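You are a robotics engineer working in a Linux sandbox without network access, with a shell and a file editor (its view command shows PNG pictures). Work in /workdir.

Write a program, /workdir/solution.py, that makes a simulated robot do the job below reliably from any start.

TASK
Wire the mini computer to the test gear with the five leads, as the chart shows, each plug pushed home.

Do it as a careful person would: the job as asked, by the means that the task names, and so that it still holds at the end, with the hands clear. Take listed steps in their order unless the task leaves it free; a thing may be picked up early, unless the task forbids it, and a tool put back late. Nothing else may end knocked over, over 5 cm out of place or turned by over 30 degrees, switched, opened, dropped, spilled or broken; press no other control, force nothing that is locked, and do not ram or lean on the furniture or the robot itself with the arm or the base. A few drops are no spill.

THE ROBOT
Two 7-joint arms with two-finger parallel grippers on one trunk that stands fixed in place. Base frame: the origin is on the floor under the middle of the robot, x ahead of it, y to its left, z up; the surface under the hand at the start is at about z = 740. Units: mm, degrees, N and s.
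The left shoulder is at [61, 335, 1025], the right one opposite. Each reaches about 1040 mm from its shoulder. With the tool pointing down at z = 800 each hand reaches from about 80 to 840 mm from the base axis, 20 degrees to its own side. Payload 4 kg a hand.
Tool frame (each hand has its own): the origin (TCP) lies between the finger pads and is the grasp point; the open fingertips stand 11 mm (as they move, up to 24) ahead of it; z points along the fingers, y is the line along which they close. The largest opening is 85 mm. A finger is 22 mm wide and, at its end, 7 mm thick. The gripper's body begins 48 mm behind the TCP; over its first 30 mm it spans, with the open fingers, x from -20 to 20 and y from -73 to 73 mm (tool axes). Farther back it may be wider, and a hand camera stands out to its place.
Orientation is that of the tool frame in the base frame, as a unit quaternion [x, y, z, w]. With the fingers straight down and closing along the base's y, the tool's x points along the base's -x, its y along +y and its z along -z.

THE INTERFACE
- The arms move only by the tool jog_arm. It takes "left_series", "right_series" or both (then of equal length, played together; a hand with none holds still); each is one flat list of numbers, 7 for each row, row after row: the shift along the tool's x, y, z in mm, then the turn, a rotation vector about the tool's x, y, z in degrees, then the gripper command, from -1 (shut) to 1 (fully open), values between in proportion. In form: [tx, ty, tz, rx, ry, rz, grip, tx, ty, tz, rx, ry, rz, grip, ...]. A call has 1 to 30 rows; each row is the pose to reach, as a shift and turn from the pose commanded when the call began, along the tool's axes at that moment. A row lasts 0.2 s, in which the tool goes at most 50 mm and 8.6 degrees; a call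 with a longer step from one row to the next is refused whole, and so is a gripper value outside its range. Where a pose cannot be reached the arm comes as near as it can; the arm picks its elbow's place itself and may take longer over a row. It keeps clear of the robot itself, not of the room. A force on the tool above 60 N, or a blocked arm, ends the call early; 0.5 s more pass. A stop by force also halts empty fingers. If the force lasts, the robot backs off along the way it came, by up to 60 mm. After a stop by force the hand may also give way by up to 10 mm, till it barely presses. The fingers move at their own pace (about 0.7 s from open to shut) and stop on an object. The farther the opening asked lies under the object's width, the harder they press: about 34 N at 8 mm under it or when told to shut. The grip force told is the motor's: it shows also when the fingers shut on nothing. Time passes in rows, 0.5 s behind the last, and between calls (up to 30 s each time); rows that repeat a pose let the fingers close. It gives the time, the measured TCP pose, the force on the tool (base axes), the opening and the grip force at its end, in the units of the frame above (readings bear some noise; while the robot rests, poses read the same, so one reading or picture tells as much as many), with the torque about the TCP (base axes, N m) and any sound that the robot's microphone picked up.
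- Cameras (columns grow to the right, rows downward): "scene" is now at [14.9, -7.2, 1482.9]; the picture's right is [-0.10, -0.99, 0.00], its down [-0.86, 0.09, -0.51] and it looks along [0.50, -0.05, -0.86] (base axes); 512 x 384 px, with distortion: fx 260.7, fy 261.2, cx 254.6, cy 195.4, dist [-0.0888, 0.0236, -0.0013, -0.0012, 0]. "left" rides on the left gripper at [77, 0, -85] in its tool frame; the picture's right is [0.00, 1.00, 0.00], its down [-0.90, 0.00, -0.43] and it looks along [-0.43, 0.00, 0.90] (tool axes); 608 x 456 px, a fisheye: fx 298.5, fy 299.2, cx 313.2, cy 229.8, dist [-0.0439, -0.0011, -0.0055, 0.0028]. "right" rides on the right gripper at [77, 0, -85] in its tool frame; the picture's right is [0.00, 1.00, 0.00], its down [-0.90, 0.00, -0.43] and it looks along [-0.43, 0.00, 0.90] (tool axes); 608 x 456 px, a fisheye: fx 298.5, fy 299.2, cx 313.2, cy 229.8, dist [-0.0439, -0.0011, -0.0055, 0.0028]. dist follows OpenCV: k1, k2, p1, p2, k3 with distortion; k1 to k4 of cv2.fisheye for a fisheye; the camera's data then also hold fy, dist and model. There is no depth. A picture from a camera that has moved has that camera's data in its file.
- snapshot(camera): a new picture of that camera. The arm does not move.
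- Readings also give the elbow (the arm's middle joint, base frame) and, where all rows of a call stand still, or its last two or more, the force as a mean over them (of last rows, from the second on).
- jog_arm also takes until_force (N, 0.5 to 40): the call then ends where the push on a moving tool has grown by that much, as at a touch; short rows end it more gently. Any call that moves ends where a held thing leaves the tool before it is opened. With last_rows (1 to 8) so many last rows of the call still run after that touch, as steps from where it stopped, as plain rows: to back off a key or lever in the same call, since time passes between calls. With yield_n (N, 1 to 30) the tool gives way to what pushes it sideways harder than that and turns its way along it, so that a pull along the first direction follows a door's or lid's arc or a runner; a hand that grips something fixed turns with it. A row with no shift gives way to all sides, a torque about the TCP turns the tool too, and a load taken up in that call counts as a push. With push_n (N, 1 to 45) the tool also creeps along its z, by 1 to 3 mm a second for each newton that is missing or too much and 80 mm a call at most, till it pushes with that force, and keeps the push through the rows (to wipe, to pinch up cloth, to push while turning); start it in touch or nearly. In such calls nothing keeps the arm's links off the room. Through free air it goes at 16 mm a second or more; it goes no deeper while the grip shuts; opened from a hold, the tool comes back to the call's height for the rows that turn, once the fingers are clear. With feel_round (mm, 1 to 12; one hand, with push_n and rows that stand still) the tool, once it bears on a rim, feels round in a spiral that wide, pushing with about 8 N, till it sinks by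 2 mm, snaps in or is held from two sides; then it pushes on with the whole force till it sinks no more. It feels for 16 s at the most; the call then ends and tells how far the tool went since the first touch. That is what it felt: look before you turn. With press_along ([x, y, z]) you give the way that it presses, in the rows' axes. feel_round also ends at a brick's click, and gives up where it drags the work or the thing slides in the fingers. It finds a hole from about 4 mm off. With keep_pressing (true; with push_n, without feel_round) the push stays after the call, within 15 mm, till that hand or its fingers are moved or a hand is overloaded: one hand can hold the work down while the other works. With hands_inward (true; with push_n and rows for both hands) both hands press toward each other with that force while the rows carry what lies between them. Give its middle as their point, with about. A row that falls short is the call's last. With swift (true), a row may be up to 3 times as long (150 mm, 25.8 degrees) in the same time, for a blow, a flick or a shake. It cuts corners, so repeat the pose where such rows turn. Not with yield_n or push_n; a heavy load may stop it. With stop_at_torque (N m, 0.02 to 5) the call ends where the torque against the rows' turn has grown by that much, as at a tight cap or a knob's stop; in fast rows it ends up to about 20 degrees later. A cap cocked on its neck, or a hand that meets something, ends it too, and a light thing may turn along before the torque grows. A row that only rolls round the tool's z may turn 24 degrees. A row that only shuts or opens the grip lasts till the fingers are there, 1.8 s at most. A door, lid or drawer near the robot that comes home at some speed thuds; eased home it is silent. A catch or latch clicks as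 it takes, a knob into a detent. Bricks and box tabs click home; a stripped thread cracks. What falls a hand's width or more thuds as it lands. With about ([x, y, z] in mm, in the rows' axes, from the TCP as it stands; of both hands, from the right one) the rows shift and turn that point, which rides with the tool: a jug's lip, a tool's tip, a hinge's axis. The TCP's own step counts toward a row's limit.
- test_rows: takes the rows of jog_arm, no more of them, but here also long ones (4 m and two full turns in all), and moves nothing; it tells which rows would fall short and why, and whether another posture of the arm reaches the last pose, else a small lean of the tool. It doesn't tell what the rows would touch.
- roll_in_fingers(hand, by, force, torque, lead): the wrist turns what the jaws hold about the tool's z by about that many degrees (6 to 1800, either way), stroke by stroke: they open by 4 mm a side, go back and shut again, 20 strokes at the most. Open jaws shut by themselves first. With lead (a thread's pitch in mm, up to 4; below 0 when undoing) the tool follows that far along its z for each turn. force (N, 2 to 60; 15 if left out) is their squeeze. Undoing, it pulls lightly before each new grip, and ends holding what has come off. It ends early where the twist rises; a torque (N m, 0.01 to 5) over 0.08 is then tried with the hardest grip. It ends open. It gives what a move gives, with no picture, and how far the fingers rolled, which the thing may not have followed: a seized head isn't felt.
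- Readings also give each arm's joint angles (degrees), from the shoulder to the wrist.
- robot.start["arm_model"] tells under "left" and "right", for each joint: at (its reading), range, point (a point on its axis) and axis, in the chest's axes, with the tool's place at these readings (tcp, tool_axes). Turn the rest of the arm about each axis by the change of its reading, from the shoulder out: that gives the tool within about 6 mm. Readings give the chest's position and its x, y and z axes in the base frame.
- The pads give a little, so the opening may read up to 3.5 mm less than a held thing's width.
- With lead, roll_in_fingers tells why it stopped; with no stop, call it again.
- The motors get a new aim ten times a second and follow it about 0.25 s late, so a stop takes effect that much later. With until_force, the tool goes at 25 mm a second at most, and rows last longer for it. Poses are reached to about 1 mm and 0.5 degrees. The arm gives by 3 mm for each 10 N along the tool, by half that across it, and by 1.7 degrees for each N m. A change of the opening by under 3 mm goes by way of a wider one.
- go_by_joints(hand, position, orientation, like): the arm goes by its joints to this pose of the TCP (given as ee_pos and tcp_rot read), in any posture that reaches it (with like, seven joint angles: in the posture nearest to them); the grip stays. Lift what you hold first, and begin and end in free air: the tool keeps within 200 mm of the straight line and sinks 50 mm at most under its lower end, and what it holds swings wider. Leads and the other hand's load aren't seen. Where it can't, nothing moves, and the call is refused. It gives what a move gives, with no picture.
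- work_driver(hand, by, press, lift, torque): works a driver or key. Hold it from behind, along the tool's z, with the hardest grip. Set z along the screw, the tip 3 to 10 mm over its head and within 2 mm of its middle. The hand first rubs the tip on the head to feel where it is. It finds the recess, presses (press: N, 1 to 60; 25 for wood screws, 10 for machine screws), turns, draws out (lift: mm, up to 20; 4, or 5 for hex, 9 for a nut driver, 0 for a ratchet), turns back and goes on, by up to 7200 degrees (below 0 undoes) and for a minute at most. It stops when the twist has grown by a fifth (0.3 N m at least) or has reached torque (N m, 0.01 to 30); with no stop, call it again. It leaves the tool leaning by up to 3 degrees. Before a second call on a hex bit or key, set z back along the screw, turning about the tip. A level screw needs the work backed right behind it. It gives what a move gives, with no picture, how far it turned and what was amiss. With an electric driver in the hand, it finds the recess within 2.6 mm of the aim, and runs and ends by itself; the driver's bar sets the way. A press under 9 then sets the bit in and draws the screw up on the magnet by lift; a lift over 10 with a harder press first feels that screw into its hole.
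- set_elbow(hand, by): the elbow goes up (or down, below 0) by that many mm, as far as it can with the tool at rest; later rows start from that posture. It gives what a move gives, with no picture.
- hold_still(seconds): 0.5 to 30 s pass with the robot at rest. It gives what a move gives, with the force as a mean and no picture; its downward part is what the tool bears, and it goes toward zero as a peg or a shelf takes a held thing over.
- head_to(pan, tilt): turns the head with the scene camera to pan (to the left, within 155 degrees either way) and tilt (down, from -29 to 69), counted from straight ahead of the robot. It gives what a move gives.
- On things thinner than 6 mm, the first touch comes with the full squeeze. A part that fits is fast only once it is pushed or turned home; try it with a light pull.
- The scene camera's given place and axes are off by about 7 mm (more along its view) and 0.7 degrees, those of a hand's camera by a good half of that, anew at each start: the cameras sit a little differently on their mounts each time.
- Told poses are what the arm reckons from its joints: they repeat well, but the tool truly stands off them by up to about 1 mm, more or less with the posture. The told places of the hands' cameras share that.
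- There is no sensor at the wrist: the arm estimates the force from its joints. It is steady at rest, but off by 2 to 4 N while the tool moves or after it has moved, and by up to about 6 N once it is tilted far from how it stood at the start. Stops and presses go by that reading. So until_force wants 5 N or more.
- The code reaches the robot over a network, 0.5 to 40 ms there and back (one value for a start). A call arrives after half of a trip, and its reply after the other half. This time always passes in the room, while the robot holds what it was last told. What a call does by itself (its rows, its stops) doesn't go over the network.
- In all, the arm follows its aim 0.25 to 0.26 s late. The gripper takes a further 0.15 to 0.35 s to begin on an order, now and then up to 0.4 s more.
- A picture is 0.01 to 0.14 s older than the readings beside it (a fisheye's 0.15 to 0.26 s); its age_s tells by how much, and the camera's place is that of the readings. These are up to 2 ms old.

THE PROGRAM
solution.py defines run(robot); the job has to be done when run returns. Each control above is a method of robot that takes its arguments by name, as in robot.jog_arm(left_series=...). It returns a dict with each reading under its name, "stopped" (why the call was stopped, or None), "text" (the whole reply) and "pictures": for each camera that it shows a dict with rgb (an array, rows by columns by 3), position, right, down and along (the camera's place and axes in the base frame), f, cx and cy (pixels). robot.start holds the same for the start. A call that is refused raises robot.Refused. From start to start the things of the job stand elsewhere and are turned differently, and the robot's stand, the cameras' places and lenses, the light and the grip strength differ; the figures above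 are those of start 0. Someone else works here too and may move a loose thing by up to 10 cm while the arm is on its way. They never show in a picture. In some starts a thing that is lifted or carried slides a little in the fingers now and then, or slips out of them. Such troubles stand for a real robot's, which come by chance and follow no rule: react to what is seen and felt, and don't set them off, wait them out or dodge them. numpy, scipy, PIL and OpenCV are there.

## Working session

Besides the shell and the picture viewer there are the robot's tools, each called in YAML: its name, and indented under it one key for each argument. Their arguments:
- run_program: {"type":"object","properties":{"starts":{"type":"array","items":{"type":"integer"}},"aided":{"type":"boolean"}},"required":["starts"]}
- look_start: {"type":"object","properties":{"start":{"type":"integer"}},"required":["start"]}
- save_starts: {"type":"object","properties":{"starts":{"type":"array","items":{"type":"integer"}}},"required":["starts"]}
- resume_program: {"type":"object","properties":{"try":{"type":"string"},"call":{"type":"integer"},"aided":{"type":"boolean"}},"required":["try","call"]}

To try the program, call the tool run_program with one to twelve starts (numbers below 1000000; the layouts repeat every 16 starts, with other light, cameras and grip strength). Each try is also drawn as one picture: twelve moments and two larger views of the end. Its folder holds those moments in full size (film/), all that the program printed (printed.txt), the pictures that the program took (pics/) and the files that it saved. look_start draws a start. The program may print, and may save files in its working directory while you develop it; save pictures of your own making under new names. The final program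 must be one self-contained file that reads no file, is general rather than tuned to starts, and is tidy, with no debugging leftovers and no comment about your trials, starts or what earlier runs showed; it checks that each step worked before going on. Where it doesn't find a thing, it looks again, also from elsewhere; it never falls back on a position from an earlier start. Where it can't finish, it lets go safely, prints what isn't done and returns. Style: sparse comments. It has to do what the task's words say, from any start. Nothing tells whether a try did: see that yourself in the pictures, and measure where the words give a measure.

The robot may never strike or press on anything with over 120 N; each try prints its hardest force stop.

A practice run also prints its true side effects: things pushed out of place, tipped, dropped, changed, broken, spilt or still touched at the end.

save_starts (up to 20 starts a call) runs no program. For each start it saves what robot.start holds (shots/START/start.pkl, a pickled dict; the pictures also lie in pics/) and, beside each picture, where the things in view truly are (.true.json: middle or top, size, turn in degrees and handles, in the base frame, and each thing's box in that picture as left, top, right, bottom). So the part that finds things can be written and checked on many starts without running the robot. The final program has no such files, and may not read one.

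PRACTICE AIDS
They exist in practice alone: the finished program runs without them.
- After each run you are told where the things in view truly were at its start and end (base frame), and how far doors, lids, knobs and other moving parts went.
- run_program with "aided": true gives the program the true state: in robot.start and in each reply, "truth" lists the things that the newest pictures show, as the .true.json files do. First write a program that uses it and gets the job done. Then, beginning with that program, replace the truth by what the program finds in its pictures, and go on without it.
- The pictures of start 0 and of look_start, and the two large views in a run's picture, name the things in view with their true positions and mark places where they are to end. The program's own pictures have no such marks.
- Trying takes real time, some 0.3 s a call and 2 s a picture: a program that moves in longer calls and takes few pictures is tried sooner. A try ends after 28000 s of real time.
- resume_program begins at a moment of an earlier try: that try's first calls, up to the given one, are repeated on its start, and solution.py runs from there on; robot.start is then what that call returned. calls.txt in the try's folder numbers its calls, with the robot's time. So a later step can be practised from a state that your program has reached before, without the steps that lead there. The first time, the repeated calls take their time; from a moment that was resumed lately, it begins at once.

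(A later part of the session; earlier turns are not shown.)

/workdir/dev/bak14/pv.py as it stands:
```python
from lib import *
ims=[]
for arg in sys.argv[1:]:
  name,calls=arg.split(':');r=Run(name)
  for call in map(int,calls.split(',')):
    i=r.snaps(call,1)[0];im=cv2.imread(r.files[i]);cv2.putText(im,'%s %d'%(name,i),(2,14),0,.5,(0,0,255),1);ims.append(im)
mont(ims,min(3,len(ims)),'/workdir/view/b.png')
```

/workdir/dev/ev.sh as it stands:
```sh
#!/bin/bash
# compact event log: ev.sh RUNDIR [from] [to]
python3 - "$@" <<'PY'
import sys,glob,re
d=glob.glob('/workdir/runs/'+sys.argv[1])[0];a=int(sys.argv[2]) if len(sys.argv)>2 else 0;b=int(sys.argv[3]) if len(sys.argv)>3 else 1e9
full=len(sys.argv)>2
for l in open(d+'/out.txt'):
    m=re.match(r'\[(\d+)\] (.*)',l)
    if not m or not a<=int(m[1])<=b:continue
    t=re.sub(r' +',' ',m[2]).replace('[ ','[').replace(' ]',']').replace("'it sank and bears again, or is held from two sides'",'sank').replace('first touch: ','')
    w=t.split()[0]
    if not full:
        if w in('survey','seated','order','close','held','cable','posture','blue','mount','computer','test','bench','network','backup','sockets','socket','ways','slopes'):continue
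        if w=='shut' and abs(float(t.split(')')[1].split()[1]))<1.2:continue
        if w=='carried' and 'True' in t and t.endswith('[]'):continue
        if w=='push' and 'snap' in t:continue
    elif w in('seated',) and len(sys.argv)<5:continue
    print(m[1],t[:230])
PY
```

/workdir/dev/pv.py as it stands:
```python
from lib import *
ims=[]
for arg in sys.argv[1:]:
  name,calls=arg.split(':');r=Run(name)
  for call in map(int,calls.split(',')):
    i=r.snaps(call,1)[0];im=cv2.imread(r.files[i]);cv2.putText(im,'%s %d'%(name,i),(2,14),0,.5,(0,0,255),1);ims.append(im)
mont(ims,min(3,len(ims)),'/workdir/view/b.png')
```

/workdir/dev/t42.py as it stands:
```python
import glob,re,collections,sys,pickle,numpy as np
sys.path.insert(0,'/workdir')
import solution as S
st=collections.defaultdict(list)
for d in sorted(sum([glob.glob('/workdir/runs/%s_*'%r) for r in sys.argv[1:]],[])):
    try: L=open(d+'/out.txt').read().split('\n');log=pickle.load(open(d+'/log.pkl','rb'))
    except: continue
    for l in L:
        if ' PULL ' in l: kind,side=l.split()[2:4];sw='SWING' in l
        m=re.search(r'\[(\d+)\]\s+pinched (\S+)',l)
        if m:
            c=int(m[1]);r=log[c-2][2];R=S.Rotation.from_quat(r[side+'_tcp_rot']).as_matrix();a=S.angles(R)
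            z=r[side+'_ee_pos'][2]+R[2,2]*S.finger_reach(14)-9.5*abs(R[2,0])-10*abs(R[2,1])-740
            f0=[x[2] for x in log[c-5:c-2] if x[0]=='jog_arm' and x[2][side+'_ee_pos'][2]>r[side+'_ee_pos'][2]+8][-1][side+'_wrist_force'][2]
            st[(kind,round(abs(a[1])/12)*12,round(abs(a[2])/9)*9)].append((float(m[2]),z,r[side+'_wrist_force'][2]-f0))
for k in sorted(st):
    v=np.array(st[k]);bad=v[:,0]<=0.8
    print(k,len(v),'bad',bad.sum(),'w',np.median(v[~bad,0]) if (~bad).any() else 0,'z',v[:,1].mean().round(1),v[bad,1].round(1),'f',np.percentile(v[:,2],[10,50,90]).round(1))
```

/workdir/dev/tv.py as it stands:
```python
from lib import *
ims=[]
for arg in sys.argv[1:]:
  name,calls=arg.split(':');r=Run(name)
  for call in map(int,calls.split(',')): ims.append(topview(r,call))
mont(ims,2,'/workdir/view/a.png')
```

run_program:
  starts: [112,113,114,115,116,117,118,119,122,123,126,127]

```text
start 112: the program ran to its end; ended at 628 s after 397 calls; force stops 0; side effects: none; picture: runs/018_start112/film.png
truly, at the start (base frame, mm): black power lead middle [391.0, 178.0, 742.0]; black power plug middle [381.0, 303.0, 745.0], turned 1.0 degrees; black power plug middle [425.0, 304.0, 745.0], turned 1.0 degrees; purple video lead middle [223.0, 74.0, 742.0]; purple video plug middle [261.0, 197.0, 745.0], turned -27.0 degrees; purple video plug middle [300.0, 177.0, 745.0], turned -27.0 degrees; yellow network lead middle [376.0, -27.0, 742.0]; yellow network plug middle [425.0, 96.0, 746.0], turned -38.0 degrees; yellow network plug middle [459.0, 69.0, 746.0], turned -38.0 degrees; blue data lead middle [265.0, -195.0, 742.0]; blue data plug middle [251.0, -68.0, 744.0], turned -4.0 degrees; blue data plug middle [295.0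, -70.0, 744.0], turned -4.0 degrees; green sound lead middle [394.0, -329.0, 742.0]; green sound plug middle [425.0, -202.0, 745.0], turned -23.0 degrees; green sound plug middle [466.0, -220.0, 745.0], turned -23.0 degrees; wiring chart middle [690.0, -105.0, 873.0], turned -90.0 degrees
truly, at the end (base frame, mm): black power lead middle [379.0, 193.0, 765.0]; black power plug middle [469.0, 293.0, 778.0], turned -90.0 degrees; black power plug middle [469.0, 57.0, 778.0], turned -92.0 degrees; purple video lead middle [348.0, 96.0, 760.0]; purple video plug middle [468.0, 175.0, 778.0], turned -90.0 degrees; purple video plug middle [468.0, 18.0, 778.0], turned -90.0 degrees; yellow network lead middle [351.0, -104.0, 759.0]; yellow network plug middle [473.0, -20.0, 778.0], turned -90.0 degrees; yellow network plug middle [473.0, -169.0, 778.0], turned -90.0 degrees; blue data lead middle [359.0, -177.0, 759.0]; blue data plug middle [469.0, -58.0, 778.0], turned -90.0 degrees; blue data plug middle [469.0, -295.0, 778.0], turned -90.0 degrees; green sound lead middle [372.0, -244.0, 759.0]; green sound plug middle [473.0, -96.0, 778.0], turned -90.0 degrees; green sound plug middle [472.0, -392.0, 778.0], turned -90.0 degrees; brown mailer left inner wall middle [445.0, -638.0, 741.0], turned to 0.0 degrees (shut 90.0, open 0.0)
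truly, parts that move: brown mailer left inner wall turns from 90 (shut) to 0 (open) degrees: 0 at the start, 0 to 0 on the way, 0 at the end
All ten plugs are home.

start 113: the program ran to its end; ended at 713 s after 429 calls; force stops 0; side effects: none; picture: runs/018_start113/film.png
truly, at the start (base frame, mm): black power lead middle [371.0, 395.0, 744.0]; black power plug middle [348.0, 524.0, 745.0], turned -17.0 degrees; black power plug middle [389.0, 511.0, 745.0], turned -17.0 degrees; purple video lead middle [302.0, 177.0, 742.0]; purple video plug middle [318.0, 305.0, 745.0], turned -17.0 degrees; purple video plug middle [360.0, 292.0, 745.0], turned -17.0 degrees; yellow network lead middle [433.0, 104.0, 742.0]; yellow network plug middle [473.0, 228.0, 746.0], turned -28.0 degrees; yellow network plug middle [512.0, 208.0, 746.0], turned -28.0 degrees; blue data lead middle [283.0, -54.0, 742.0]; blue data plug middle [305.0, 72.0, 744.0], turned -20.0 degrees; blue data plug middle [347.0, 57.0, 744.0], turned -20.0 degrees; green sound lead middle [445.0, -250.0, 742.0]; green sound plug middle [447.0, -119.0, 745.0], turned -11.0 degrees; green sound plug middle [490.0, -127.0, 745.0], turned -11.0 degrees; wiring chart middle [740.0, 45.0, 873.0], turned -90.0 degrees
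truly, at the end (base frame, mm): black power lead middle [461.0, 314.0, 765.0]; black power plug middle [519.0, 443.0, 778.0], turned -90.0 degrees; black power plug middle [519.0, 206.0, 779.0], turned -90.0 degrees; purple video lead middle [401.0, 236.0, 757.0]; purple video plug middle [518.0, 325.0, 778.0], turned -90.0 degrees; purple video plug middle [518.0, 168.0, 778.0], turned -90.0 degrees; yellow network lead middle [400.0, 54.0, 759.0]; yellow network plug middle [523.0, 130.0, 778.0], turned -90.0 degrees; yellow network plug middle [523.0, -19.0, 778.0], turned -90.0 degrees; blue data lead middle [409.0, -28.0, 758.0]; blue data plug middle [519.0, 92.0, 778.0], turned -89.0 degrees; blue data plug middle [519.0, -145.0, 777.0], turned -90.0 degrees; green sound lead middle [423.0, -92.0, 759.0]; green sound plug middle [522.0, 54.0, 778.0], turned -90.0 degrees; green sound plug middle [522.0, -242.0, 778.0], turned -90.0 degrees; brown mailer left inner wall middle [495.0, -488.0, 741.0], turned to 0.0 degrees (shut 90.0, open 0.0)
truly, parts that move: brown mailer left inner wall turns from 90 (shut) to 0 (open) degrees: 0 at the start, 0 to 0 on the way, 0 at the end
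All ten plugs are home.

start 114: the program ran to its end; ended at 820 s after 495 calls; force stops 0; side effects: none; picture: runs/018_start114/film.png
truly, at the start (base frame, mm): black power lead middle [414.0, 176.0, 742.0]; black power plug middle [349.0, 287.0, 745.0], turned 21.0 degrees; black power plug middle [390.0, 302.0, 745.0], turned 20.0 degrees; purple video lead middle [237.0, 100.0, 742.0]; purple video plug middle [250.0, 228.0, 745.0], turned -16.0 degrees; purple video plug middle [293.0, 216.0, 745.0], turned -16.0 degrees; yellow network lead middle [443.0, -75.0, 742.0]; yellow network plug middle [400.0, 55.0, 746.0], turned 9.0 degrees; yellow network plug middle [446.0, 48.0, 746.0], turned 14.0 degrees; blue data lead middle [352.0, -193.0, 743.0]; blue data plug middle [261.0, -103.0, 744.0], turned 37.0 degrees; blue data plug middle [296.0, -77.0, 744.0], turned 31.0 degrees; green sound lead middle [428.0, -266.0, 744.0]; green sound plug middle [410.0, -139.0, 745.0], turned -2.0 degrees; green sound plug middle [438.0, -135.0, 746.0], turned 6.0 degrees; wiring chart middle [686.0, -59.0, 873.0], turned -90.0 degrees
truly, at the end (base frame, mm): black power lead middle [389.0, 216.0, 767.0]; black power plug middle [469.0, 343.0, 778.0], turned -89.0 degrees; black power plug middle [469.0, 106.0, 778.0], turned -91.0 degrees; purple video lead middle [348.0, 146.0, 759.0]; purple video plug middle [468.0, 225.0, 778.0], turned -90.0 degrees; purple video plug middle [468.0, 68.0, 778.0], turned -90.0 degrees; yellow network lead middle [412.0, -101.0, 784.0]; yellow network plug middle [473.0, 30.0, 778.0], turned -89.0 degrees; yellow network plug middle [472.0, -118.0, 778.0], turned -92.0 degrees; blue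 data lead middle [404.0, -143.0, 771.0]; blue data plug middle [469.0, -8.0, 778.0], turned -90.0 degrees; blue data plug middle [469.0, -245.0, 778.0], turned -90.0 degrees; green sound lead middle [380.0, -211.0, 756.0]; green sound plug middle [472.0, -46.0, 778.0], turned -89.0 degrees; green sound plug middle [473.0, -342.0, 778.0], turned -91.0 degrees; brown mailer left inner wall middle [445.0, -588.0, 741.0], turned to 0.0 degrees (shut 90.0, open 0.0)
truly, parts that move: brown mailer left inner wall turns from 90 (shut) to 0 (open) degrees: 0 at the start, 0 to 0 on the way, 0 at the end
All ten plugs are home.

start 115: the program ran to its end; ended at 708 s after 426 calls; force stops 0; side effects: none; picture: runs/018_start115/film.png
truly, at the start (base frame, mm): black power lead middle [451.0, 282.0, 742.0]; black power plug middle [403.0, 394.0, 745.0], turned 27.0 degrees; black power plug middle [442.0, 413.0, 745.0], turned 27.0 degrees; purple video lead middle [309.0, 133.0, 742.0]; purple video plug middle [250.0, 247.0, 745.0], turned 18.0 degrees; purple video plug middle [292.0, 260.0, 745.0], turned 18.0 degrees; yellow network lead middle [448.0, -82.0, 742.0]; yellow network plug middle [396.0, 29.0, 746.0], turned 29.0 degrees; yellow network plug middle [434.0, 51.0, 746.0], turned 29.0 degrees; blue data lead middle [270.0, -203.0, 742.0]; blue data plug middle [272.0, -74.0, 744.0], turned -11.0 degrees; blue data plug middle [315.0, -83.0, 744.0], turned -11.0 degrees; green sound lead middle [324.0, -272.0, 742.0]; green sound plug middle [370.0, -149.0, 745.0], turned -30.0 degrees; green sound plug middle [408.0, -171.0, 745.0], turned -30.0 degrees; wiring chart middle [692.0, -74.0, 873.0], turned -89.0 degrees
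truly, at the end (base frame, mm): black power lead middle [376.0, 219.0, 761.0]; black power plug middle [469.0, 343.0, 778.0], turned -89.0 degrees; black power plug middle [469.0, 106.0, 778.0], turned -90.0 degrees; purple video lead middle [394.0, 171.0, 765.0]; purple video plug middle [468.0, 225.0, 778.0], turned -90.0 degrees; purple video plug middle [468.0, 68.0, 778.0], turned -91.0 degrees; yellow network lead middle [357.0, -20.0, 755.0]; yellow network plug middle [473.0, 30.0, 778.0], turned -90.0 degrees; yellow network plug middle [473.0, -119.0, 778.0], turned -90.0 degrees; blue data lead middle [359.0, -127.0, 760.0]; blue data plug middle [469.0, -8.0, 778.0], turned -90.0 degrees; blue data plug middle [469.0, -245.0, 778.0], turned -90.0 degrees; green sound lead middle [372.0, -194.0, 760.0]; green sound plug middle [472.0, -46.0, 778.0], turned -89.0 degrees; green sound plug middle [472.0, -342.0, 778.0], turned -90.0 degrees; brown mailer left inner wall middle [445.0, -588.0, 741.0], turned to 0.0 degrees (shut 90.0, open 0.0)
truly, parts that move: brown mailer left inner wall turns from 90 (shut) to 0 (open) degrees: 0 at the start, 0 to 0 on the way, 0 at the end
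All ten plugs are home.

start 116: the program ran to its end; ended at 984 s after 592 calls; force stops 0; side effects: none; picture: runs/018_start116/film.png
truly, at the start (base frame, mm): black power lead middle [443.0, 109.0, 744.0]; black power plug middle [423.0, 220.0, 745.0], turned 24.0 degrees; black power plug middle [463.0, 238.0, 745.0], turned 24.0 degrees; purple video lead middle [330.0, -13.0, 742.0]; purple video plug middle [249.0, 86.0, 745.0], turned 29.0 degrees; purple video plug middle [288.0, 108.0, 745.0], turned 29.0 degrees; yellow network lead middle [459.0, -123.0, 751.0]; yellow network plug middle [403.0, -20.0, 746.0], turned 36.0 degrees; yellow network plug middle [439.0, 7.0, 746.0], turned 38.0 degrees; blue data lead middle [366.0, -284.0, 742.0]; blue data plug middle [278.0, -191.0, 744.0], turned 34.0 degrees; blue data plug middle [314.0, -167.0, 744.0], turned 34.0 degrees; green sound lead middle [452.0, -221.0, 746.0]; green sound plug middle [431.0, -110.0, 745.0], turned 27.0 degrees; green sound plug middle [449.0, -88.0, 747.0], turned 25.0 degrees; wiring chart middle [690.0, -105.0, 873.0], turned -90.0 degrees
truly, at the end (base frame, mm): black power lead middle [372.0, 199.0, 755.0]; black power plug middle [469.0, 293.0, 778.0], turned -88.0 degrees; black power plug middle [469.0, 56.0, 778.0], turned -89.0 degrees; purple video lead middle [348.0, 95.0, 759.0]; purple video plug middle [468.0, 175.0, 778.0], turned -90.0 degrees; purple video plug middle [468.0, 18.0, 778.0], turned -90.0 degrees; yellow network lead middle [372.0, -66.0, 767.0]; yellow network plug middle [473.0, -20.0, 779.0], turned -89.0 degrees; yellow network plug middle [473.0, -169.0, 778.0], turned -90.0 degrees; blue data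 lead middle [361.0, -177.0, 760.0]; blue data plug middle [469.0, -58.0, 778.0], turned -90.0 degrees; blue data plug middle [469.0, -295.0, 778.0], turned -90.0 degrees; green sound lead middle [378.0, -227.0, 764.0]; green sound plug middle [473.0, -96.0, 778.0], turned -90.0 degrees; green sound plug middle [473.0, -392.0, 778.0], turned -91.0 degrees; brown mailer left inner wall middle [445.0, -638.0, 741.0], turned to 0.0 degrees (shut 90.0, open 0.0)
truly, parts that move: brown mailer left inner wall turns from 90 (shut) to 0 (open) degrees: 0 at the start, 0 to 0 on the way, 0 at the end; brown mailer left front ear turns from 90 (shut) to 0 (open) degrees: -0 at the start, -0 to -0 on the way, -0 at the end; brown mailer left wall top turns from 90 (shut) to 0 (open) degrees: 0 at the start, 0 to 0 on the way, 0 at the end
All ten plugs are home.

start 117: the program ran to its end; ended at 822 s after 522 calls; force stops 0; side effects: none; picture: runs/018_start117/film.png
truly, at the start (base frame, mm): black power lead middle [423.0, 168.0, 742.0]; black power plug middle [353.0, 276.0, 745.0], turned 23.0 degrees; black power plug middle [393.0, 293.0, 745.0], turned 23.0 degrees; purple video lead middle [273.0, 144.0, 742.0]; purple video plug middle [238.0, 268.0, 745.0], turned 6.0 degrees; purple video plug middle [282.0, 272.0, 745.0], turned 6.0 degrees; yellow network lead middle [326.0, -110.0, 743.0]; yellow network plug middle [340.0, 18.0, 746.0], turned -17.0 degrees; yellow network plug middle [382.0, 9.0, 746.0], turned -18.0 degrees; blue data lead middle [295.0, -174.0, 743.0]; blue data plug middle [240.0, -56.0, 744.0], turned 15.0 degrees; blue data plug middle [273.0, -52.0, 745.0], turned 22.0 degrees; green sound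 lead middle [389.0, -265.0, 744.0]; green sound plug middle [425.0, -140.0, 745.0], turned 165.0 degrees; green sound plug middle [463.0, -165.0, 745.0], turned 139.0 degrees; wiring chart middle [690.0, -73.0, 873.0], turned -90.0 degrees
truly, at the end (base frame, mm): black power lead middle [368.0, 222.0, 765.0]; black power plug middle [469.0, 343.0, 778.0], turned -90.0 degrees; black power plug middle [469.0, 106.0, 778.0], turned -91.0 degrees; purple video lead middle [359.0, 120.0, 757.0]; purple video plug middle [468.0, 225.0, 778.0], turned -91.0 degrees; purple video plug middle [468.0, 68.0, 778.0], turned -90.0 degrees; yellow network lead middle [388.0, -82.0, 761.0]; yellow network plug middle [473.0, 30.0, 778.0], turned -89.0 degrees; yellow network plug middle [473.0, -119.0, 778.0], turned -90.0 degrees; blue data lead middle [373.0, -129.0, 762.0]; blue data plug middle [469.0, -8.0, 778.0], turned -90.0 degrees; blue data plug middle [469.0, -245.0, 778.0], turned -91.0 degrees; green sound lead middle [400.0, -193.0, 767.0]; green sound plug middle [472.0, -46.0, 778.0], turned 91.0 degrees; green sound plug middle [473.0, -342.0, 778.0], turned 90.0 degrees; brown mailer left inner wall middle [445.0, -588.0, 741.0], turned to 0.0 degrees (shut 90.0, open 0.0)
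truly, parts that move: brown mailer left inner wall turns from 90 (shut) to 0 (open) degrees: 0 at the start, 0 to 0 on the way, 0 at the end
All ten plugs are home.

start 118: the program ran to its end; ended at 1272 s after 775 calls; force stops 0; side effects: none; picture: runs/018_start118/film.png
truly, at the start (base frame, mm): black power lead middle [466.0, 203.0, 742.0]; black power plug middle [456.0, 331.0, 745.0], turned -5.0 degrees; black power plug middle [500.0, 327.0, 745.0], turned -5.0 degrees; purple video lead middle [353.0, 198.0, 742.0]; purple video plug middle [325.0, 323.0, 745.0], turned 2.0 degrees; purple video plug middle [369.0, 325.0, 745.0], turned 2.0 degrees; yellow network lead middle [464.0, -58.0, 759.0]; yellow network plug middle [445.0, 35.0, 746.0], turned 29.0 degrees; yellow network plug middle [483.0, 56.0, 746.0], turned 29.0 degrees; blue data lead middle [379.0, -197.0, 743.0]; blue data plug middle [375.0, -69.0, 744.0], turned -8.0 degrees; blue data plug middle [419.0, -76.0, 745.0], turned -7.0 degrees; green sound lead middle [496.0, -349.0, 742.0]; green sound plug middle [478.0, -220.0, 745.0], turned -2.0 degrees; green sound plug middle [522.0, -221.0, 745.0], turned -2.0 degrees; wiring chart middle [739.0, 52.0, 873.0], turned -91.0 degrees
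truly, at the end (base frame, mm): black power lead middle [412.0, 206.0, 760.0]; black power plug middle [519.0, 343.0, 778.0], turned -90.0 degrees; black power plug middle [519.0, 106.0, 778.0], turned -89.0 degrees; purple video lead middle [401.0, 164.0, 757.0]; purple video plug middle [518.0, 225.0, 778.0], turned -90.0 degrees; purple video plug middle [518.0, 68.0, 778.0], turned -90.0 degrees; yellow network lead middle [434.0, -52.0, 766.0]; yellow network plug middle [523.0, 29.0, 778.0], turned -88.0 degrees; yellow network plug middle [523.0, -119.0, 778.0], turned -89.0 degrees; blue data lead middle [414.0, -119.0, 763.0]; blue data plug middle [519.0, -8.0, 779.0], turned -90.0 degrees; blue data plug middle [519.0, -245.0, 778.0], turned -90.0 degrees; green sound lead middle [425.0, -204.0, 758.0]; green sound plug middle [522.0, -46.0, 778.0], turned -90.0 degrees; green sound plug middle [522.0, -342.0, 778.0], turned -90.0 degrees; brown mailer left inner wall middle [495.0, -588.0, 741.0], turned to 0.0 degrees (shut 90.0, open 0.0)
truly, parts that move: brown mailer left inner wall turns from 90 (shut) to 0 (open) degrees: 0 at the start, 0 to 0 on the way, 0 at the end; brown mailer left wall top turns from 90 (shut) to 0 (open) degrees: 0 at the start, 0 to 0 on the way, 0 at the end
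All ten plugs are home.

start 119: the program ran to its end; ended at 604 s after 377 calls; force stops 0; side effects: none; picture: runs/018_start119/film.png
truly, at the start (base frame, mm): black power lead middle [378.0, 271.0, 742.0]; black power plug middle [417.0, 395.0, 745.0], turned -33.0 degrees; black power plug middle [454.0, 371.0, 745.0], turned -33.0 degrees; purple video lead middle [275.0, 123.0, 742.0]; purple video plug middle [266.0, 251.0, 745.0], turned -6.0 degrees; purple video plug middle [310.0, 247.0, 745.0], turned -6.0 degrees; yellow network lead middle [424.0, -59.0, 742.0]; yellow network plug middle [363.0, 56.0, 746.0], turned 18.0 degrees; yellow network plug middle [405.0, 70.0, 746.0], turned 18.0 degrees; blue data lead middle [274.0, -247.0, 742.0]; blue data plug middle [246.0, -122.0, 744.0], turned 3.0 degrees; blue data plug middle [290.0, -120.0, 744.0], turned 3.0 degrees; green sound lead middle [438.0, -293.0, 742.0]; green sound plug middle [376.0, -180.0, 745.0], turned 23.0 degrees; green sound plug middle [416.0, -162.0, 745.0], turned 23.0 degrees; wiring chart middle [690.0, -55.0, 873.0], turned -90.0 degrees
truly, at the end (base frame, mm): black power lead middle [359.0, 220.0, 761.0]; black power plug middle [469.0, 343.0, 778.0], turned -90.0 degrees; black power plug middle [469.0, 106.0, 778.0], turned -90.0 degrees; purple video lead middle [348.0, 146.0, 758.0]; purple video plug middle [468.0, 225.0, 778.0], turned -90.0 degrees; purple video plug middle [468.0, 68.0, 778.0], turned -90.0 degrees; yellow network lead middle [368.0, -82.0, 761.0]; yellow network plug middle [473.0, 30.0, 778.0], turned -90.0 degrees; yellow network plug middle [472.0, -118.0, 779.0], turned -92.0 degrees; blue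 data lead middle [359.0, -126.0, 760.0]; blue data plug middle [469.0, -8.0, 778.0], turned -90.0 degrees; blue data plug middle [469.0, -245.0, 778.0], turned -90.0 degrees; green sound lead middle [374.0, -191.0, 760.0]; green sound plug middle [472.0, -46.0, 778.0], turned -90.0 degrees; green sound plug middle [473.0, -342.0, 778.0], turned -90.0 degrees; brown mailer left inner wall middle [445.0, -588.0, 741.0], turned to 0.0 degrees (shut 90.0, open 0.0)
truly, parts that move: brown mailer left inner wall turns from 90 (shut) to 0 (open) degrees: 0 at the start, 0 to 0 on the way, 0 at the end
All ten plugs are home.

start 122: the program ran to its end; ended at 957 s after 580 calls; force stops 0; side effects: none; picture: runs/018_start122/film.png
truly, at the start (base frame, mm): black power lead middle [375.0, 255.0, 742.0]; black power plug middle [432.0, 370.0, 745.0], turned -36.0 degrees; black power plug middle [467.0, 345.0, 745.0], turned -36.0 degrees; purple video lead middle [331.0, 31.0, 742.0]; purple video plug middle [255.0, 133.0, 745.0], turned 27.0 degrees; purple video plug middle [294.0, 153.0, 745.0], turned 27.0 degrees; yellow network lead middle [441.0, -27.0, 750.0]; yellow network plug middle [430.0, 86.0, 746.0], turned 11.0 degrees; yellow network plug middle [473.0, 95.0, 746.0], turned 11.0 degrees; blue data lead middle [263.0, -252.0, 742.0]; blue data plug middle [296.0, -128.0, 744.0], turned -25.0 degrees; blue data plug middle [336.0, -146.0, 744.0], turned -25.0 degrees; green sound lead middle [449.0, -229.0, 742.0]; green sound plug middle [424.0, -100.0, 745.0], turned 1.0 degrees; green sound plug middle [468.0, -99.0, 745.0], turned 2.0 degrees; wiring chart middle [690.0, -55.0, 873.0], turned -90.0 degrees
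truly, at the end (base frame, mm): black power lead middle [369.0, 205.0, 760.0]; black power plug middle [469.0, 343.0, 778.0], turned -89.0 degrees; black power plug middle [469.0, 106.0, 778.0], turned -89.0 degrees; purple video lead middle [350.0, 164.0, 761.0]; purple video plug middle [468.0, 225.0, 778.0], turned -90.0 degrees; purple video plug middle [468.0, 69.0, 778.0], turned -90.0 degrees; yellow network lead middle [356.0, -23.0, 760.0]; yellow network plug middle [473.0, 30.0, 778.0], turned -89.0 degrees; yellow network plug middle [473.0, -119.0, 778.0], turned -90.0 degrees; blue data lead middle [358.0, -124.0, 762.0]; blue data plug middle [469.0, -8.0, 778.0], turned -90.0 degrees; blue data plug middle [469.0, -245.0, 778.0], turned -90.0 degrees; green sound lead middle [380.0, -182.0, 771.0]; green sound plug middle [473.0, -46.0, 778.0], turned -90.0 degrees; green sound plug middle [472.0, -342.0, 778.0], turned -90.0 degrees; brown mailer left inner wall middle [445.0, -588.0, 741.0], turned to 0.0 degrees (shut 90.0, open 0.0)
truly, parts that move: brown mailer left inner wall turns from 90 (shut) to 0 (open) degrees: 0 at the start, 0 to 0 on the way, 0 at the end; brown mailer left front ear turns from 90 (shut) to 0 (open) degrees: -0 at the start, -0 to -0 on the way, -0 at the end
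All ten plugs are home.

start 123: the program ran to its end; ended at 622 s after 395 calls; force stops 0; side effects: none; picture: runs/018_start123/film.png
truly, at the start (base frame, mm): black power lead middle [558.0, 228.0, 742.0]; black power plug middle [524.0, 345.0, 745.0], turned 18.0 degrees; black power plug middle [566.0, 359.0, 745.0], turned 18.0 degrees; purple video lead middle [310.0, 126.0, 741.0]; purple video plug middle [348.0, 248.0, 745.0], turned -27.0 degrees; purple video plug middle [387.0, 228.0, 745.0], turned -27.0 degrees; yellow network lead middle [517.0, -124.0, 742.0]; yellow network plug middle [433.0, -25.0, 746.0], turned 31.0 degrees; yellow network plug middle [470.0, -3.0, 746.0], turned 31.0 degrees; blue data lead middle [339.0, -250.0, 742.0]; blue data plug middle [375.0, -127.0, 744.0], turned -26.0 degrees; blue data plug middle [414.0, -146.0, 744.0], turned -26.0 degrees; green sound lead middle [515.0, -359.0, 742.0]; green sound plug middle [438.0, -256.0, 745.0], turned 32.0 degrees; green sound plug middle [475.0, -233.0, 745.0], turned 32.0 degrees; wiring chart middle [788.0, -129.0, 873.0], turned -90.0 degrees
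truly, at the end (base frame, mm): black power lead middle [463.0, 188.0, 754.0]; black power plug middle [569.0, 293.0, 778.0], turned -90.0 degrees; black power plug middle [569.0, 56.0, 778.0], turned -90.0 degrees; purple video lead middle [448.0, 96.0, 759.0]; purple video plug middle [568.0, 175.0, 778.0], turned -90.0 degrees; purple video plug middle [568.0, 18.0, 778.0], turned -90.0 degrees; yellow network lead middle [461.0, -63.0, 756.0]; yellow network plug middle [573.0, -20.0, 778.0], turned -90.0 degrees; yellow network plug middle [573.0, -169.0, 778.0], turned -90.0 degrees; blue data lead middle [459.0, -177.0, 759.0]; blue data plug middle [569.0, -58.0, 778.0], turned -89.0 degrees; blue data plug middle [569.0, -295.0, 778.0], turned -90.0 degrees; green sound lead middle [474.0, -240.0, 760.0]; green sound plug middle [572.0, -96.0, 778.0], turned -90.0 degrees; green sound plug middle [572.0, -392.0, 778.0], turned -90.0 degrees; brown mailer left inner wall middle [545.0, -638.0, 741.0], turned to 0.0 degrees (shut 90.0, open 0.0)
truly, parts that move: brown mailer left inner wall turns from 90 (shut) to 0 (open) degrees: 0 at the start, 0 to 0 on the way, 0 at the end; brown mailer left wall top turns from 90 (shut) to 0 (open) degrees: 0 at the start, 0 to 0 on the way, 0 at the end
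All ten plugs are home.

start 126: the program ran to its end; ended at 1431 s after 889 calls; force stops 0; side effects: none; picture: runs/018_start126/film.png
truly, at the start (base frame, mm): black power lead middle [452.0, 283.0, 742.0]; black power plug middle [439.0, 411.0, 745.0], turned -25.0 degrees; black power plug middle [479.0, 392.0, 745.0], turned -25.0 degrees; purple video lead middle [385.0, 177.0, 742.0]; purple video plug middle [359.0, 302.0, 745.0], turned 2.0 degrees; purple video plug middle [403.0, 304.0, 745.0], turned 2.0 degrees; yellow network lead middle [535.0, 55.0, 742.0]; yellow network plug middle [482.0, 174.0, 746.0], turned 14.0 degrees; yellow network plug middle [524.0, 185.0, 746.0], turned 14.0 degrees; blue data lead middle [370.0, -144.0, 742.0]; blue data plug middle [368.0, -16.0, 744.0], turned -9.0 degrees; blue data plug middle [411.0, -22.0, 744.0], turned -9.0 degrees; green sound lead middle [516.0, -182.0, 742.0]; green sound plug middle [509.0, -52.0, 745.0], turned -7.0 degrees; green sound plug middle [553.0, -57.0, 745.0], turned -7.0 degrees; wiring chart middle [787.0, 18.0, 873.0], turned -92.0 degrees
truly, at the end (base frame, mm): black power lead middle [475.0, 292.0, 770.0]; black power plug middle [569.0, 443.0, 778.0], turned -89.0 degrees; black power plug middle [569.0, 206.0, 778.0], turned -90.0 degrees; purple video lead middle [448.0, 245.0, 755.0]; purple video plug middle [566.0, 325.0, 776.0], turned -89.0 degrees; purple video plug middle [568.0, 168.0, 778.0], turned -90.0 degrees; yellow network lead middle [530.0, 20.0, 758.0]; yellow network plug middle [573.0, 130.0, 778.0], turned -90.0 degrees; yellow network plug middle [573.0, -19.0, 778.0], turned -90.0 degrees; blue data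 lead middle [459.0, -27.0, 758.0]; blue data plug middle [569.0, 92.0, 778.0], turned -90.0 degrees; blue data plug middle [569.0, -145.0, 778.0], turned -90.0 degrees; green sound lead middle [471.0, -94.0, 759.0]; green sound plug middle [572.0, 54.0, 778.0], turned -90.0 degrees; green sound plug middle [573.0, -242.0, 778.0], turned -90.0 degrees; brown mailer left inner wall middle [545.0, -488.0, 741.0], turned to 0.0 degrees (shut 90.0, open 0.0)
truly, parts that move: brown mailer left front ear turns from 90 (shut) to 0 (open) degrees: -0 at the start, -0 to -0 on the way, -0 at the end; brown mailer left inner wall turns from 90 (shut) to 0 (open) degrees: 0 at the start, 0 to 0 on the way, 0 at the end
All ten plugs are home.

start 127: the program ran to its end; ended at 768 s after 482 calls; force stops 0; side effects: none; picture: runs/018_start127/film.png
truly, at the start (base frame, mm): black power lead middle [385.0, 151.0, 749.0]; black power plug middle [324.0, 236.0, 745.0], turned -15.0 degrees; black power plug middle [367.0, 222.0, 745.0], turned -17.0 degrees; purple video lead middle [273.0, 28.0, 754.0]; purple video plug middle [236.0, 146.0, 745.0], turned 2.0 degrees; purple video plug middle [280.0, 148.0, 745.0], turned 2.0 degrees; yellow network lead middle [334.0, -47.0, 742.0]; yellow network plug middle [335.0, 85.0, 746.0], turned -17.0 degrees; yellow network plug middle [377.0, 72.0, 747.0], turned -17.0 degrees; blue data lead middle [250.0, -194.0, 742.0]; blue data plug middle [252.0, -66.0, 744.0], turned -11.0 degrees; blue data plug middle [295.0, -74.0, 744.0], turned -11.0 degrees; green sound lead middle [408.0, -254.0, 742.0]; green sound plug middle [425.0, -124.0, 745.0], turned -17.0 degrees; green sound plug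 middle [467.0, -137.0, 745.0], turned -17.0 degrees; wiring chart middle [690.0, -105.0, 873.0], turned -90.0 degrees
truly, at the end (base frame, mm): black power lead middle [422.0, 160.0, 764.0]; black power plug middle [469.0, 56.0, 778.0], turned -91.0 degrees; black power plug middle [469.0, 293.0, 778.0], turned -90.0 degrees; purple video lead middle [350.0, 84.0, 767.0]; purple video plug middle [468.0, 175.0, 778.0], turned -90.0 degrees; purple video plug middle [468.0, 18.0, 778.0], turned -90.0 degrees; yellow network lead middle [351.0, -99.0, 758.0]; yellow network plug middle [473.0, -20.0, 778.0], turned -90.0 degrees; yellow network plug middle [473.0, -169.0, 778.0], turned -90.0 degrees; blue data lead middle [360.0, -182.0, 760.0]; blue data plug middle [469.0, -58.0, 778.0], turned -90.0 degrees; blue data plug middle [469.0, -295.0, 779.0], turned -90.0 degrees; green sound lead middle [372.0, -244.0, 759.0]; green sound plug middle [473.0, -96.0, 778.0], turned -90.0 degrees; green sound plug middle [473.0, -392.0, 778.0], turned -90.0 degrees; brown mailer left inner wall middle [445.0, -638.0, 741.0], turned to 0.0 degrees (shut 90.0, open 0.0)
truly, parts that move: brown mailer left inner wall turns from 90 (shut) to 0 (open) degrees: 0 at the start, 0 to 0 on the way, 0 at the end; brown mailer left front ear turns from 90 (shut) to 0 (open) degrees: -0 at the start, -0 to -0 on the way, -0 at the end
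All ten plugs are home.
```

```bash
cd /workdir; for s in 126; do echo == $s; dev/ev.sh 018_start$s | grep -v -E "drawn True|pinched [1-7]" | cut -c1-100; done; grep -c -E "FAILED|TOUCH|STUCK|gone|refused|left the tool" runs/018*/out.txt; python3 dev/t42.py 018 | grep -v "bad 0"; python3 dev/t41.py 018
```

```text
== 126
36 PLUG network switch TEST left [524. 184. 747.] 101
51  push 14 0 [9.2 -1.3 0.5] [-1. 0.7 0.5] ['[8.9, -1.3, 0.4]', sank]
63 PLUG computer NET left [483. 173. 747.] 101
89 PLUG computer VIDEO left [406. 304. 745.] 90
116 PLUG test screen VIDEO left [361. 298. 745.] 86
142 PLUG bench supply MINI left [444. 412. 745.] 68
170 PLUG computer POWER left [520. 440. 745.] 21
182 PLUG computer POWER left [521. 440. 745.] 22
195  carried True {} [1. 0.5 -1.1] ['heard: pop']
214 TOUCH bench supply MINI 0.0 False
225 PULL power left 20.5 37.0 [517. 291.] [468. 323.] [(([497., 412.]), 72)]
237 PULL power left 20.8 49.0 [501. 255.] [462. 290.] [(([510., 414.]), 69)]
248 PULL power left 17.4 55.0 [490. 239.] [455. 273.] [(([505., 418.]), 71)]
258 PULL power left 15.0 43.0 [511. 273.] [423. 311.] [(([409., 423.]), 97)]
269 PULL sound right 28.43 45 [510. -278.] [343. -302.] [(([505., -135.]), 50), (([460., -138.]), 50
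288 PULL power left -20.0 40 [524. 307.] [444. 247.] []
300 PLUG test speaker INPUT right [519. -178. 745.] 50
329 PLUG computer SOUND right [456. -122. 745.] 40
355 PLUG backup drive USB right [410. -23. 744.] 81
381 PLUG computer USB left [367. -16. 744.] 82
407 STUCK
420 TOUCH computer POWER 10.8 True
421  push 18 0 [7.1 0.8 0.5] [-18.6 2. 5.3] []
429 TOUCH test speaker INPUT 10.0 True
430  push 18 0 [12. 0.7 -0.2] [-18.1 -0.1 4.1] []
438 TOUCH computer VIDEO 21.2 True
439  push 18 0 [6.8 0.5 1.] [-17.6 3.2 4.4] []
456 TOUCH computer POWER 10.8 True
457  push 18 0 [7.2 0.5 -0.3] [-17.7 2.2 4.] []
465 TOUCH computer VIDEO 21.2 True
466  push 18 0 [6.1 0.5 0.9] [-18.9 4.2 4.9] []
481 TOUCH network switch TEST 15.2 True
482  push 18 0 [9.9 0.7 1.6] [-16.5 -7.2 6.1] []
490 TOUCH test speaker INPUT 10.0 True
491  push 18 0 [12.3 1.1 -0.1] [-19.2 -1.4 6.2] []
503 PULL power left 19.8 49.0 [514. 248.] [465. 289.] [(([499., 417.]), 75)]
515 PULL power left 16.2 55.0 [504. 235.] [460. 274.] [(([488., 425.]), 80)]
525 PULL power left 17.1 40.0 [527. 277.] [485. 309.] [(([523., 405.]), 68)]
541 TOUCH network switch TEST 15.2 True
542  push 18 0 [10.2 0. 1.2] [-17.6 -5.1 5.4] []
553 PULL power right -30.0 40 [558. -289.] [478. -229.] []
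564 PULL power left -20.0 40 [520. 263.] [440. 203.] []
575 PULL power right -30.0 40 [537. -322.] [457. -252.] []
582  pinched 0.0 [1.3 -1.2 1.1]
593 STUCK
601 PULL power left 15.0 43.0 [503. 277.] [410. 311.] [(([389., 422.]), 101)]
609  pinched 0.0 [1.7 -0.3 0.1]
621 PULL power left 21.49 49.0 [491. 263.] [459. 289.] [(([512., 411.]), 67)]
629  pinched 0.0 [0.7 0.8 0.2]
641 PULL power left 15.45 55.0 [478. 247.] [455. 269.] [(([529., 403.]), 61)]
648  pinched 0.0 [-0.2 1.1 -0.7]
660 STUCK
668 PULL power left -20.0 40 [496. 263.] [422. 203.] []
679 PULL power left 18.4 40.0 [507. 286.] [445. 319.] [(([461., 421.]), 81)]
691 PULL power left 18.6 52.0 [488. 249.] [442. 283.] [(([470., 423.]), 79)]
701 PULL power left -20.0 40 [512. 302.] [432. 242.] []
713 STUCK
721 PULL power left 16.2 40.0 [519. 281.] [423. 316.] [(([403., 417.]), 101)]
733 PULL power left 19.44 34.0 [523. 301.] [469. 331.] [(([489., 412.]), 76)]
745 PULL power left 19.27 49.0 [507. 254.] [469. 288.] [(([519., 411.]), 68)]
756 PULL power right -30.0 40 [548. -284.] [468. -252.] []
766 PULL power left 16.95 55.0 [495. 236.] [461. 271.] [(([515., 415.]), 69)]
776 STUCK
784 PULL power left 14.79 40.0 [501. 290.] [418. 321.] [(([411., 424.]), 94)]
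792  pinched 0.4 [-0.4 1.3 0.7]
804 PULL power left 12.6 52.0 [479. 255.] [429. 283.] [(([439., 426.]), 86)]
811  pinched 0.0 [1.1 0.9 0.3]
822 PULL power left 16.9 46.0 [489. 274.] [451. 299.] [(([489., 416.]), 72)]
829  pinched 0.4 [0.2 1. -0.1]
840 PULL power left -20.0 40 [520. 335.] [440. 275.] []
861 PLUG bench supply MINI left [474. 324. 745.] 33
runs/018_start112/out.txt:0
runs/018_start113/out.txt:3
runs/018_start114/out.txt:0
runs/018_start115/out.txt:0
runs/018_start116/out.txt:2
runs/018_start117/out.txt:0
runs/018_start118/out.txt:2
runs/018_start119/out.txt:0
runs/018_start122/out.txt:0
runs/018_start123/out.txt:0
runs/018_start126/out.txt:14
runs/018_start127/out.txt:0
('net', 0, 0) 14 bad 1 w 2.9 z 0.7 [0.4] f [-1.1  0.1  3.9]
('power', 0, 0) 23 bad 6 w 3.1 z 0.4 [0.4 0.1 0.  0.9 1.1 0.5] f [-0.5  0.3  1.2]
('power', 0, 9) 2 bad 1 w 2.4 z 0.8 [0.5] f [-2.  -1.2 -0.3]
('power', 12, 0) 2 bad 1 w 2.5 z 0.5 [-0.] f [0.3 0.6 0.8]
('sound', 0, 9) 2 bad 1 w 1.2 z 1.0 [1.1] f [-1.5 -0.8 -0.2]
('sound', 12, 9) 5 bad 2 w 2.0 z 0.6 [0.9 0.7] f [-0.6 -0.3  0.7]
018_start113 cmp 10, 0 0.1 765.9 0.4 0.6 jam [10.1, 0.7, -3.0]
018_start116 cmp 10, 0 -0.1 766.0 -0.5 -0.4 ok [13.7, 1.1, -3.0]
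0.0 Counter({'ok': 23, 'jam': 1})
766.2863636363636 0.45954073372271487 [-1.2   0.2   2.25]
[0.2236068  0.45       0.85591622 1.55945483]
```

```bash
cd /workdir/dev; ./ev.sh 018_start126 170 226 | grep -v -E "sockets|order|slopes" | cut -c1-170; python3 tv.py 018_start126:142,182,225,269,503,861
```

```text
170 survey t 279.5 power(520 440 21 0.58 [(4.5, 0)]) usb(411 -23 82 0.81 [(4.5, 0)]) usb(368 -16 82 0.73 [(4.5, 0)]) sound(552 -62 79 0.84 [(4.5, 0)]) sound(506 -64 82 0.
170  ways [(33, 'computer POWER', [520.0, 440.0])]
170 PLUG computer POWER left [520. 440. 745.] 21
174  close [518. 440.2 745.2] -155.75 0.09 0.75 [(4.5, 8), (3.0, 8)] False 
182 survey t 294.1 power(521 440 22 0.63 [(4.5, 0)]) usb(411 -22 81 0.80 [(4.5, 0)]) usb(368 -16 82 0.74 [(4.5, 0)]) sound(554 -61 80 0.89 [(4.5, 0)]) sound(506 -65 82 0.
182  ways [(62, 'computer POWER', [521.0, 440.0])]
182 PLUG computer POWER left [521. 440. 745.] 22
186  close [518.4 440.2 745.2] 22.77 -0.01 0.73 [(4.5, 0), (3.0, 0)] True 
192  shut (10, 0) 0 -0.2 [-2.7 -0. 22.1]
193  held [-0.5 0.4 0.] 0.29 0.0 w 10.8 
195  carried True {} [1. 0.5 -1.1] ['heard: pop']
196  held [-0. 0.2 0.] 0.44 0.0 w 10.8 
198  push 14 0 [10.9 0.4 -0.4] [-0.5 0.6 -0.2] ['[6.4, 0.2, 0.3]', 'heard: snap', sank]
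209 survey t 330.1 usb(411 -22 82 0.80 [(4.5, 0)]) usb(368 -16 82 0.73 [(4.5, 0)]) sound(553 -60 79 0.89 [(4.5, 0)]) sound(506 -62 82 0.77 [(4.5, 0)])
214 TOUCH bench supply MINI 0.0 False
225 survey t 349.6 power(565 362 21 0.61 [(4.5, 0)]) usb(411 -22 81 0.77 [(4.5, 0)]) usb(368 -16 82 0.71 [(4.5, 0)]) sound(553 -62 80 0.87 [(4.5, 0)]) sound(507 -63 82 0.
225  ways []
225 PULL power left 20.5 37.0 [517. 291.] [468. 323.] [(([497., 412.]), 72)]
```

View /workdir/view/a.png

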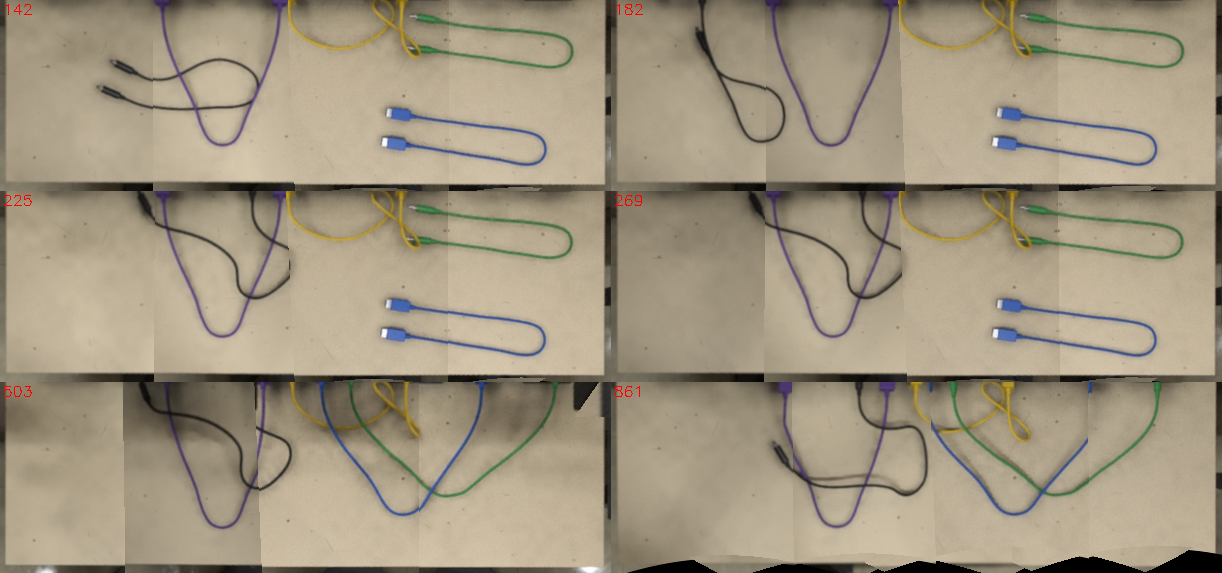

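```bash
cd /workdir/dev; ./ev.sh 018_start126 225 861 | grep -E "PULL power|cable|pinched|drawn|landed" | cut -c1-60 | awk '/PULL/{printf "\n%s %s %s%s",$1,$4,$7,$8;next}{printf " | %s %s",$2,$3}'; python3 pv.py 018_start126:223,228,240,251,261,292
```

```text
225 left [517.291.] | cable 0.0
237 left [501.255.] | cable 0.0
248 left [490.239.] | cable 0.0
258 left [511.273.] | cable 0.0 | cable 0.73 | pinched 3.2 | drawn True
288 left [524.307.] | cable 0.0
503 left [514.248.] | cable 0.0
515 left [504.235.] | cable 0.0
525 left [527.277.] | cable 0.0
553 right [558.-289.] | cable 0.0
564 left [520.263.] | cable 0.0
575 right [537.-322.] | cable 0.37 | pinched 0.0
601 left [503.277.] | cable 0.81 | pinched 0.0
621 left [491.263.] | cable 0.77 | pinched 0.0
641 left [478.247.] | cable 0.69 | pinched 0.0
668 left [496.263.] | cable 0.0
679 left [507.286.] | cable 0.0
691 left [488.249.] | cable 0.0
701 left [512.302.] | cable 0.0
721 left [519.281.] | cable 0.0
733 left [523.301.] | cable 0.0
745 left [507.254.] | cable 0.0
756 right [548.-284.] | cable 0.0
766 left [495.236.] | cable 0.0
784 left [501.290.] | cable 0.91 | pinched 0.4
804 left [479.255.] | cable 0.71 | pinched 0.0
822 left [489.274.] | cable 0.77 | pinched 0.4
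840 left [520.335.] | cable 0.78 | pinched 2.8 | drawn True
```

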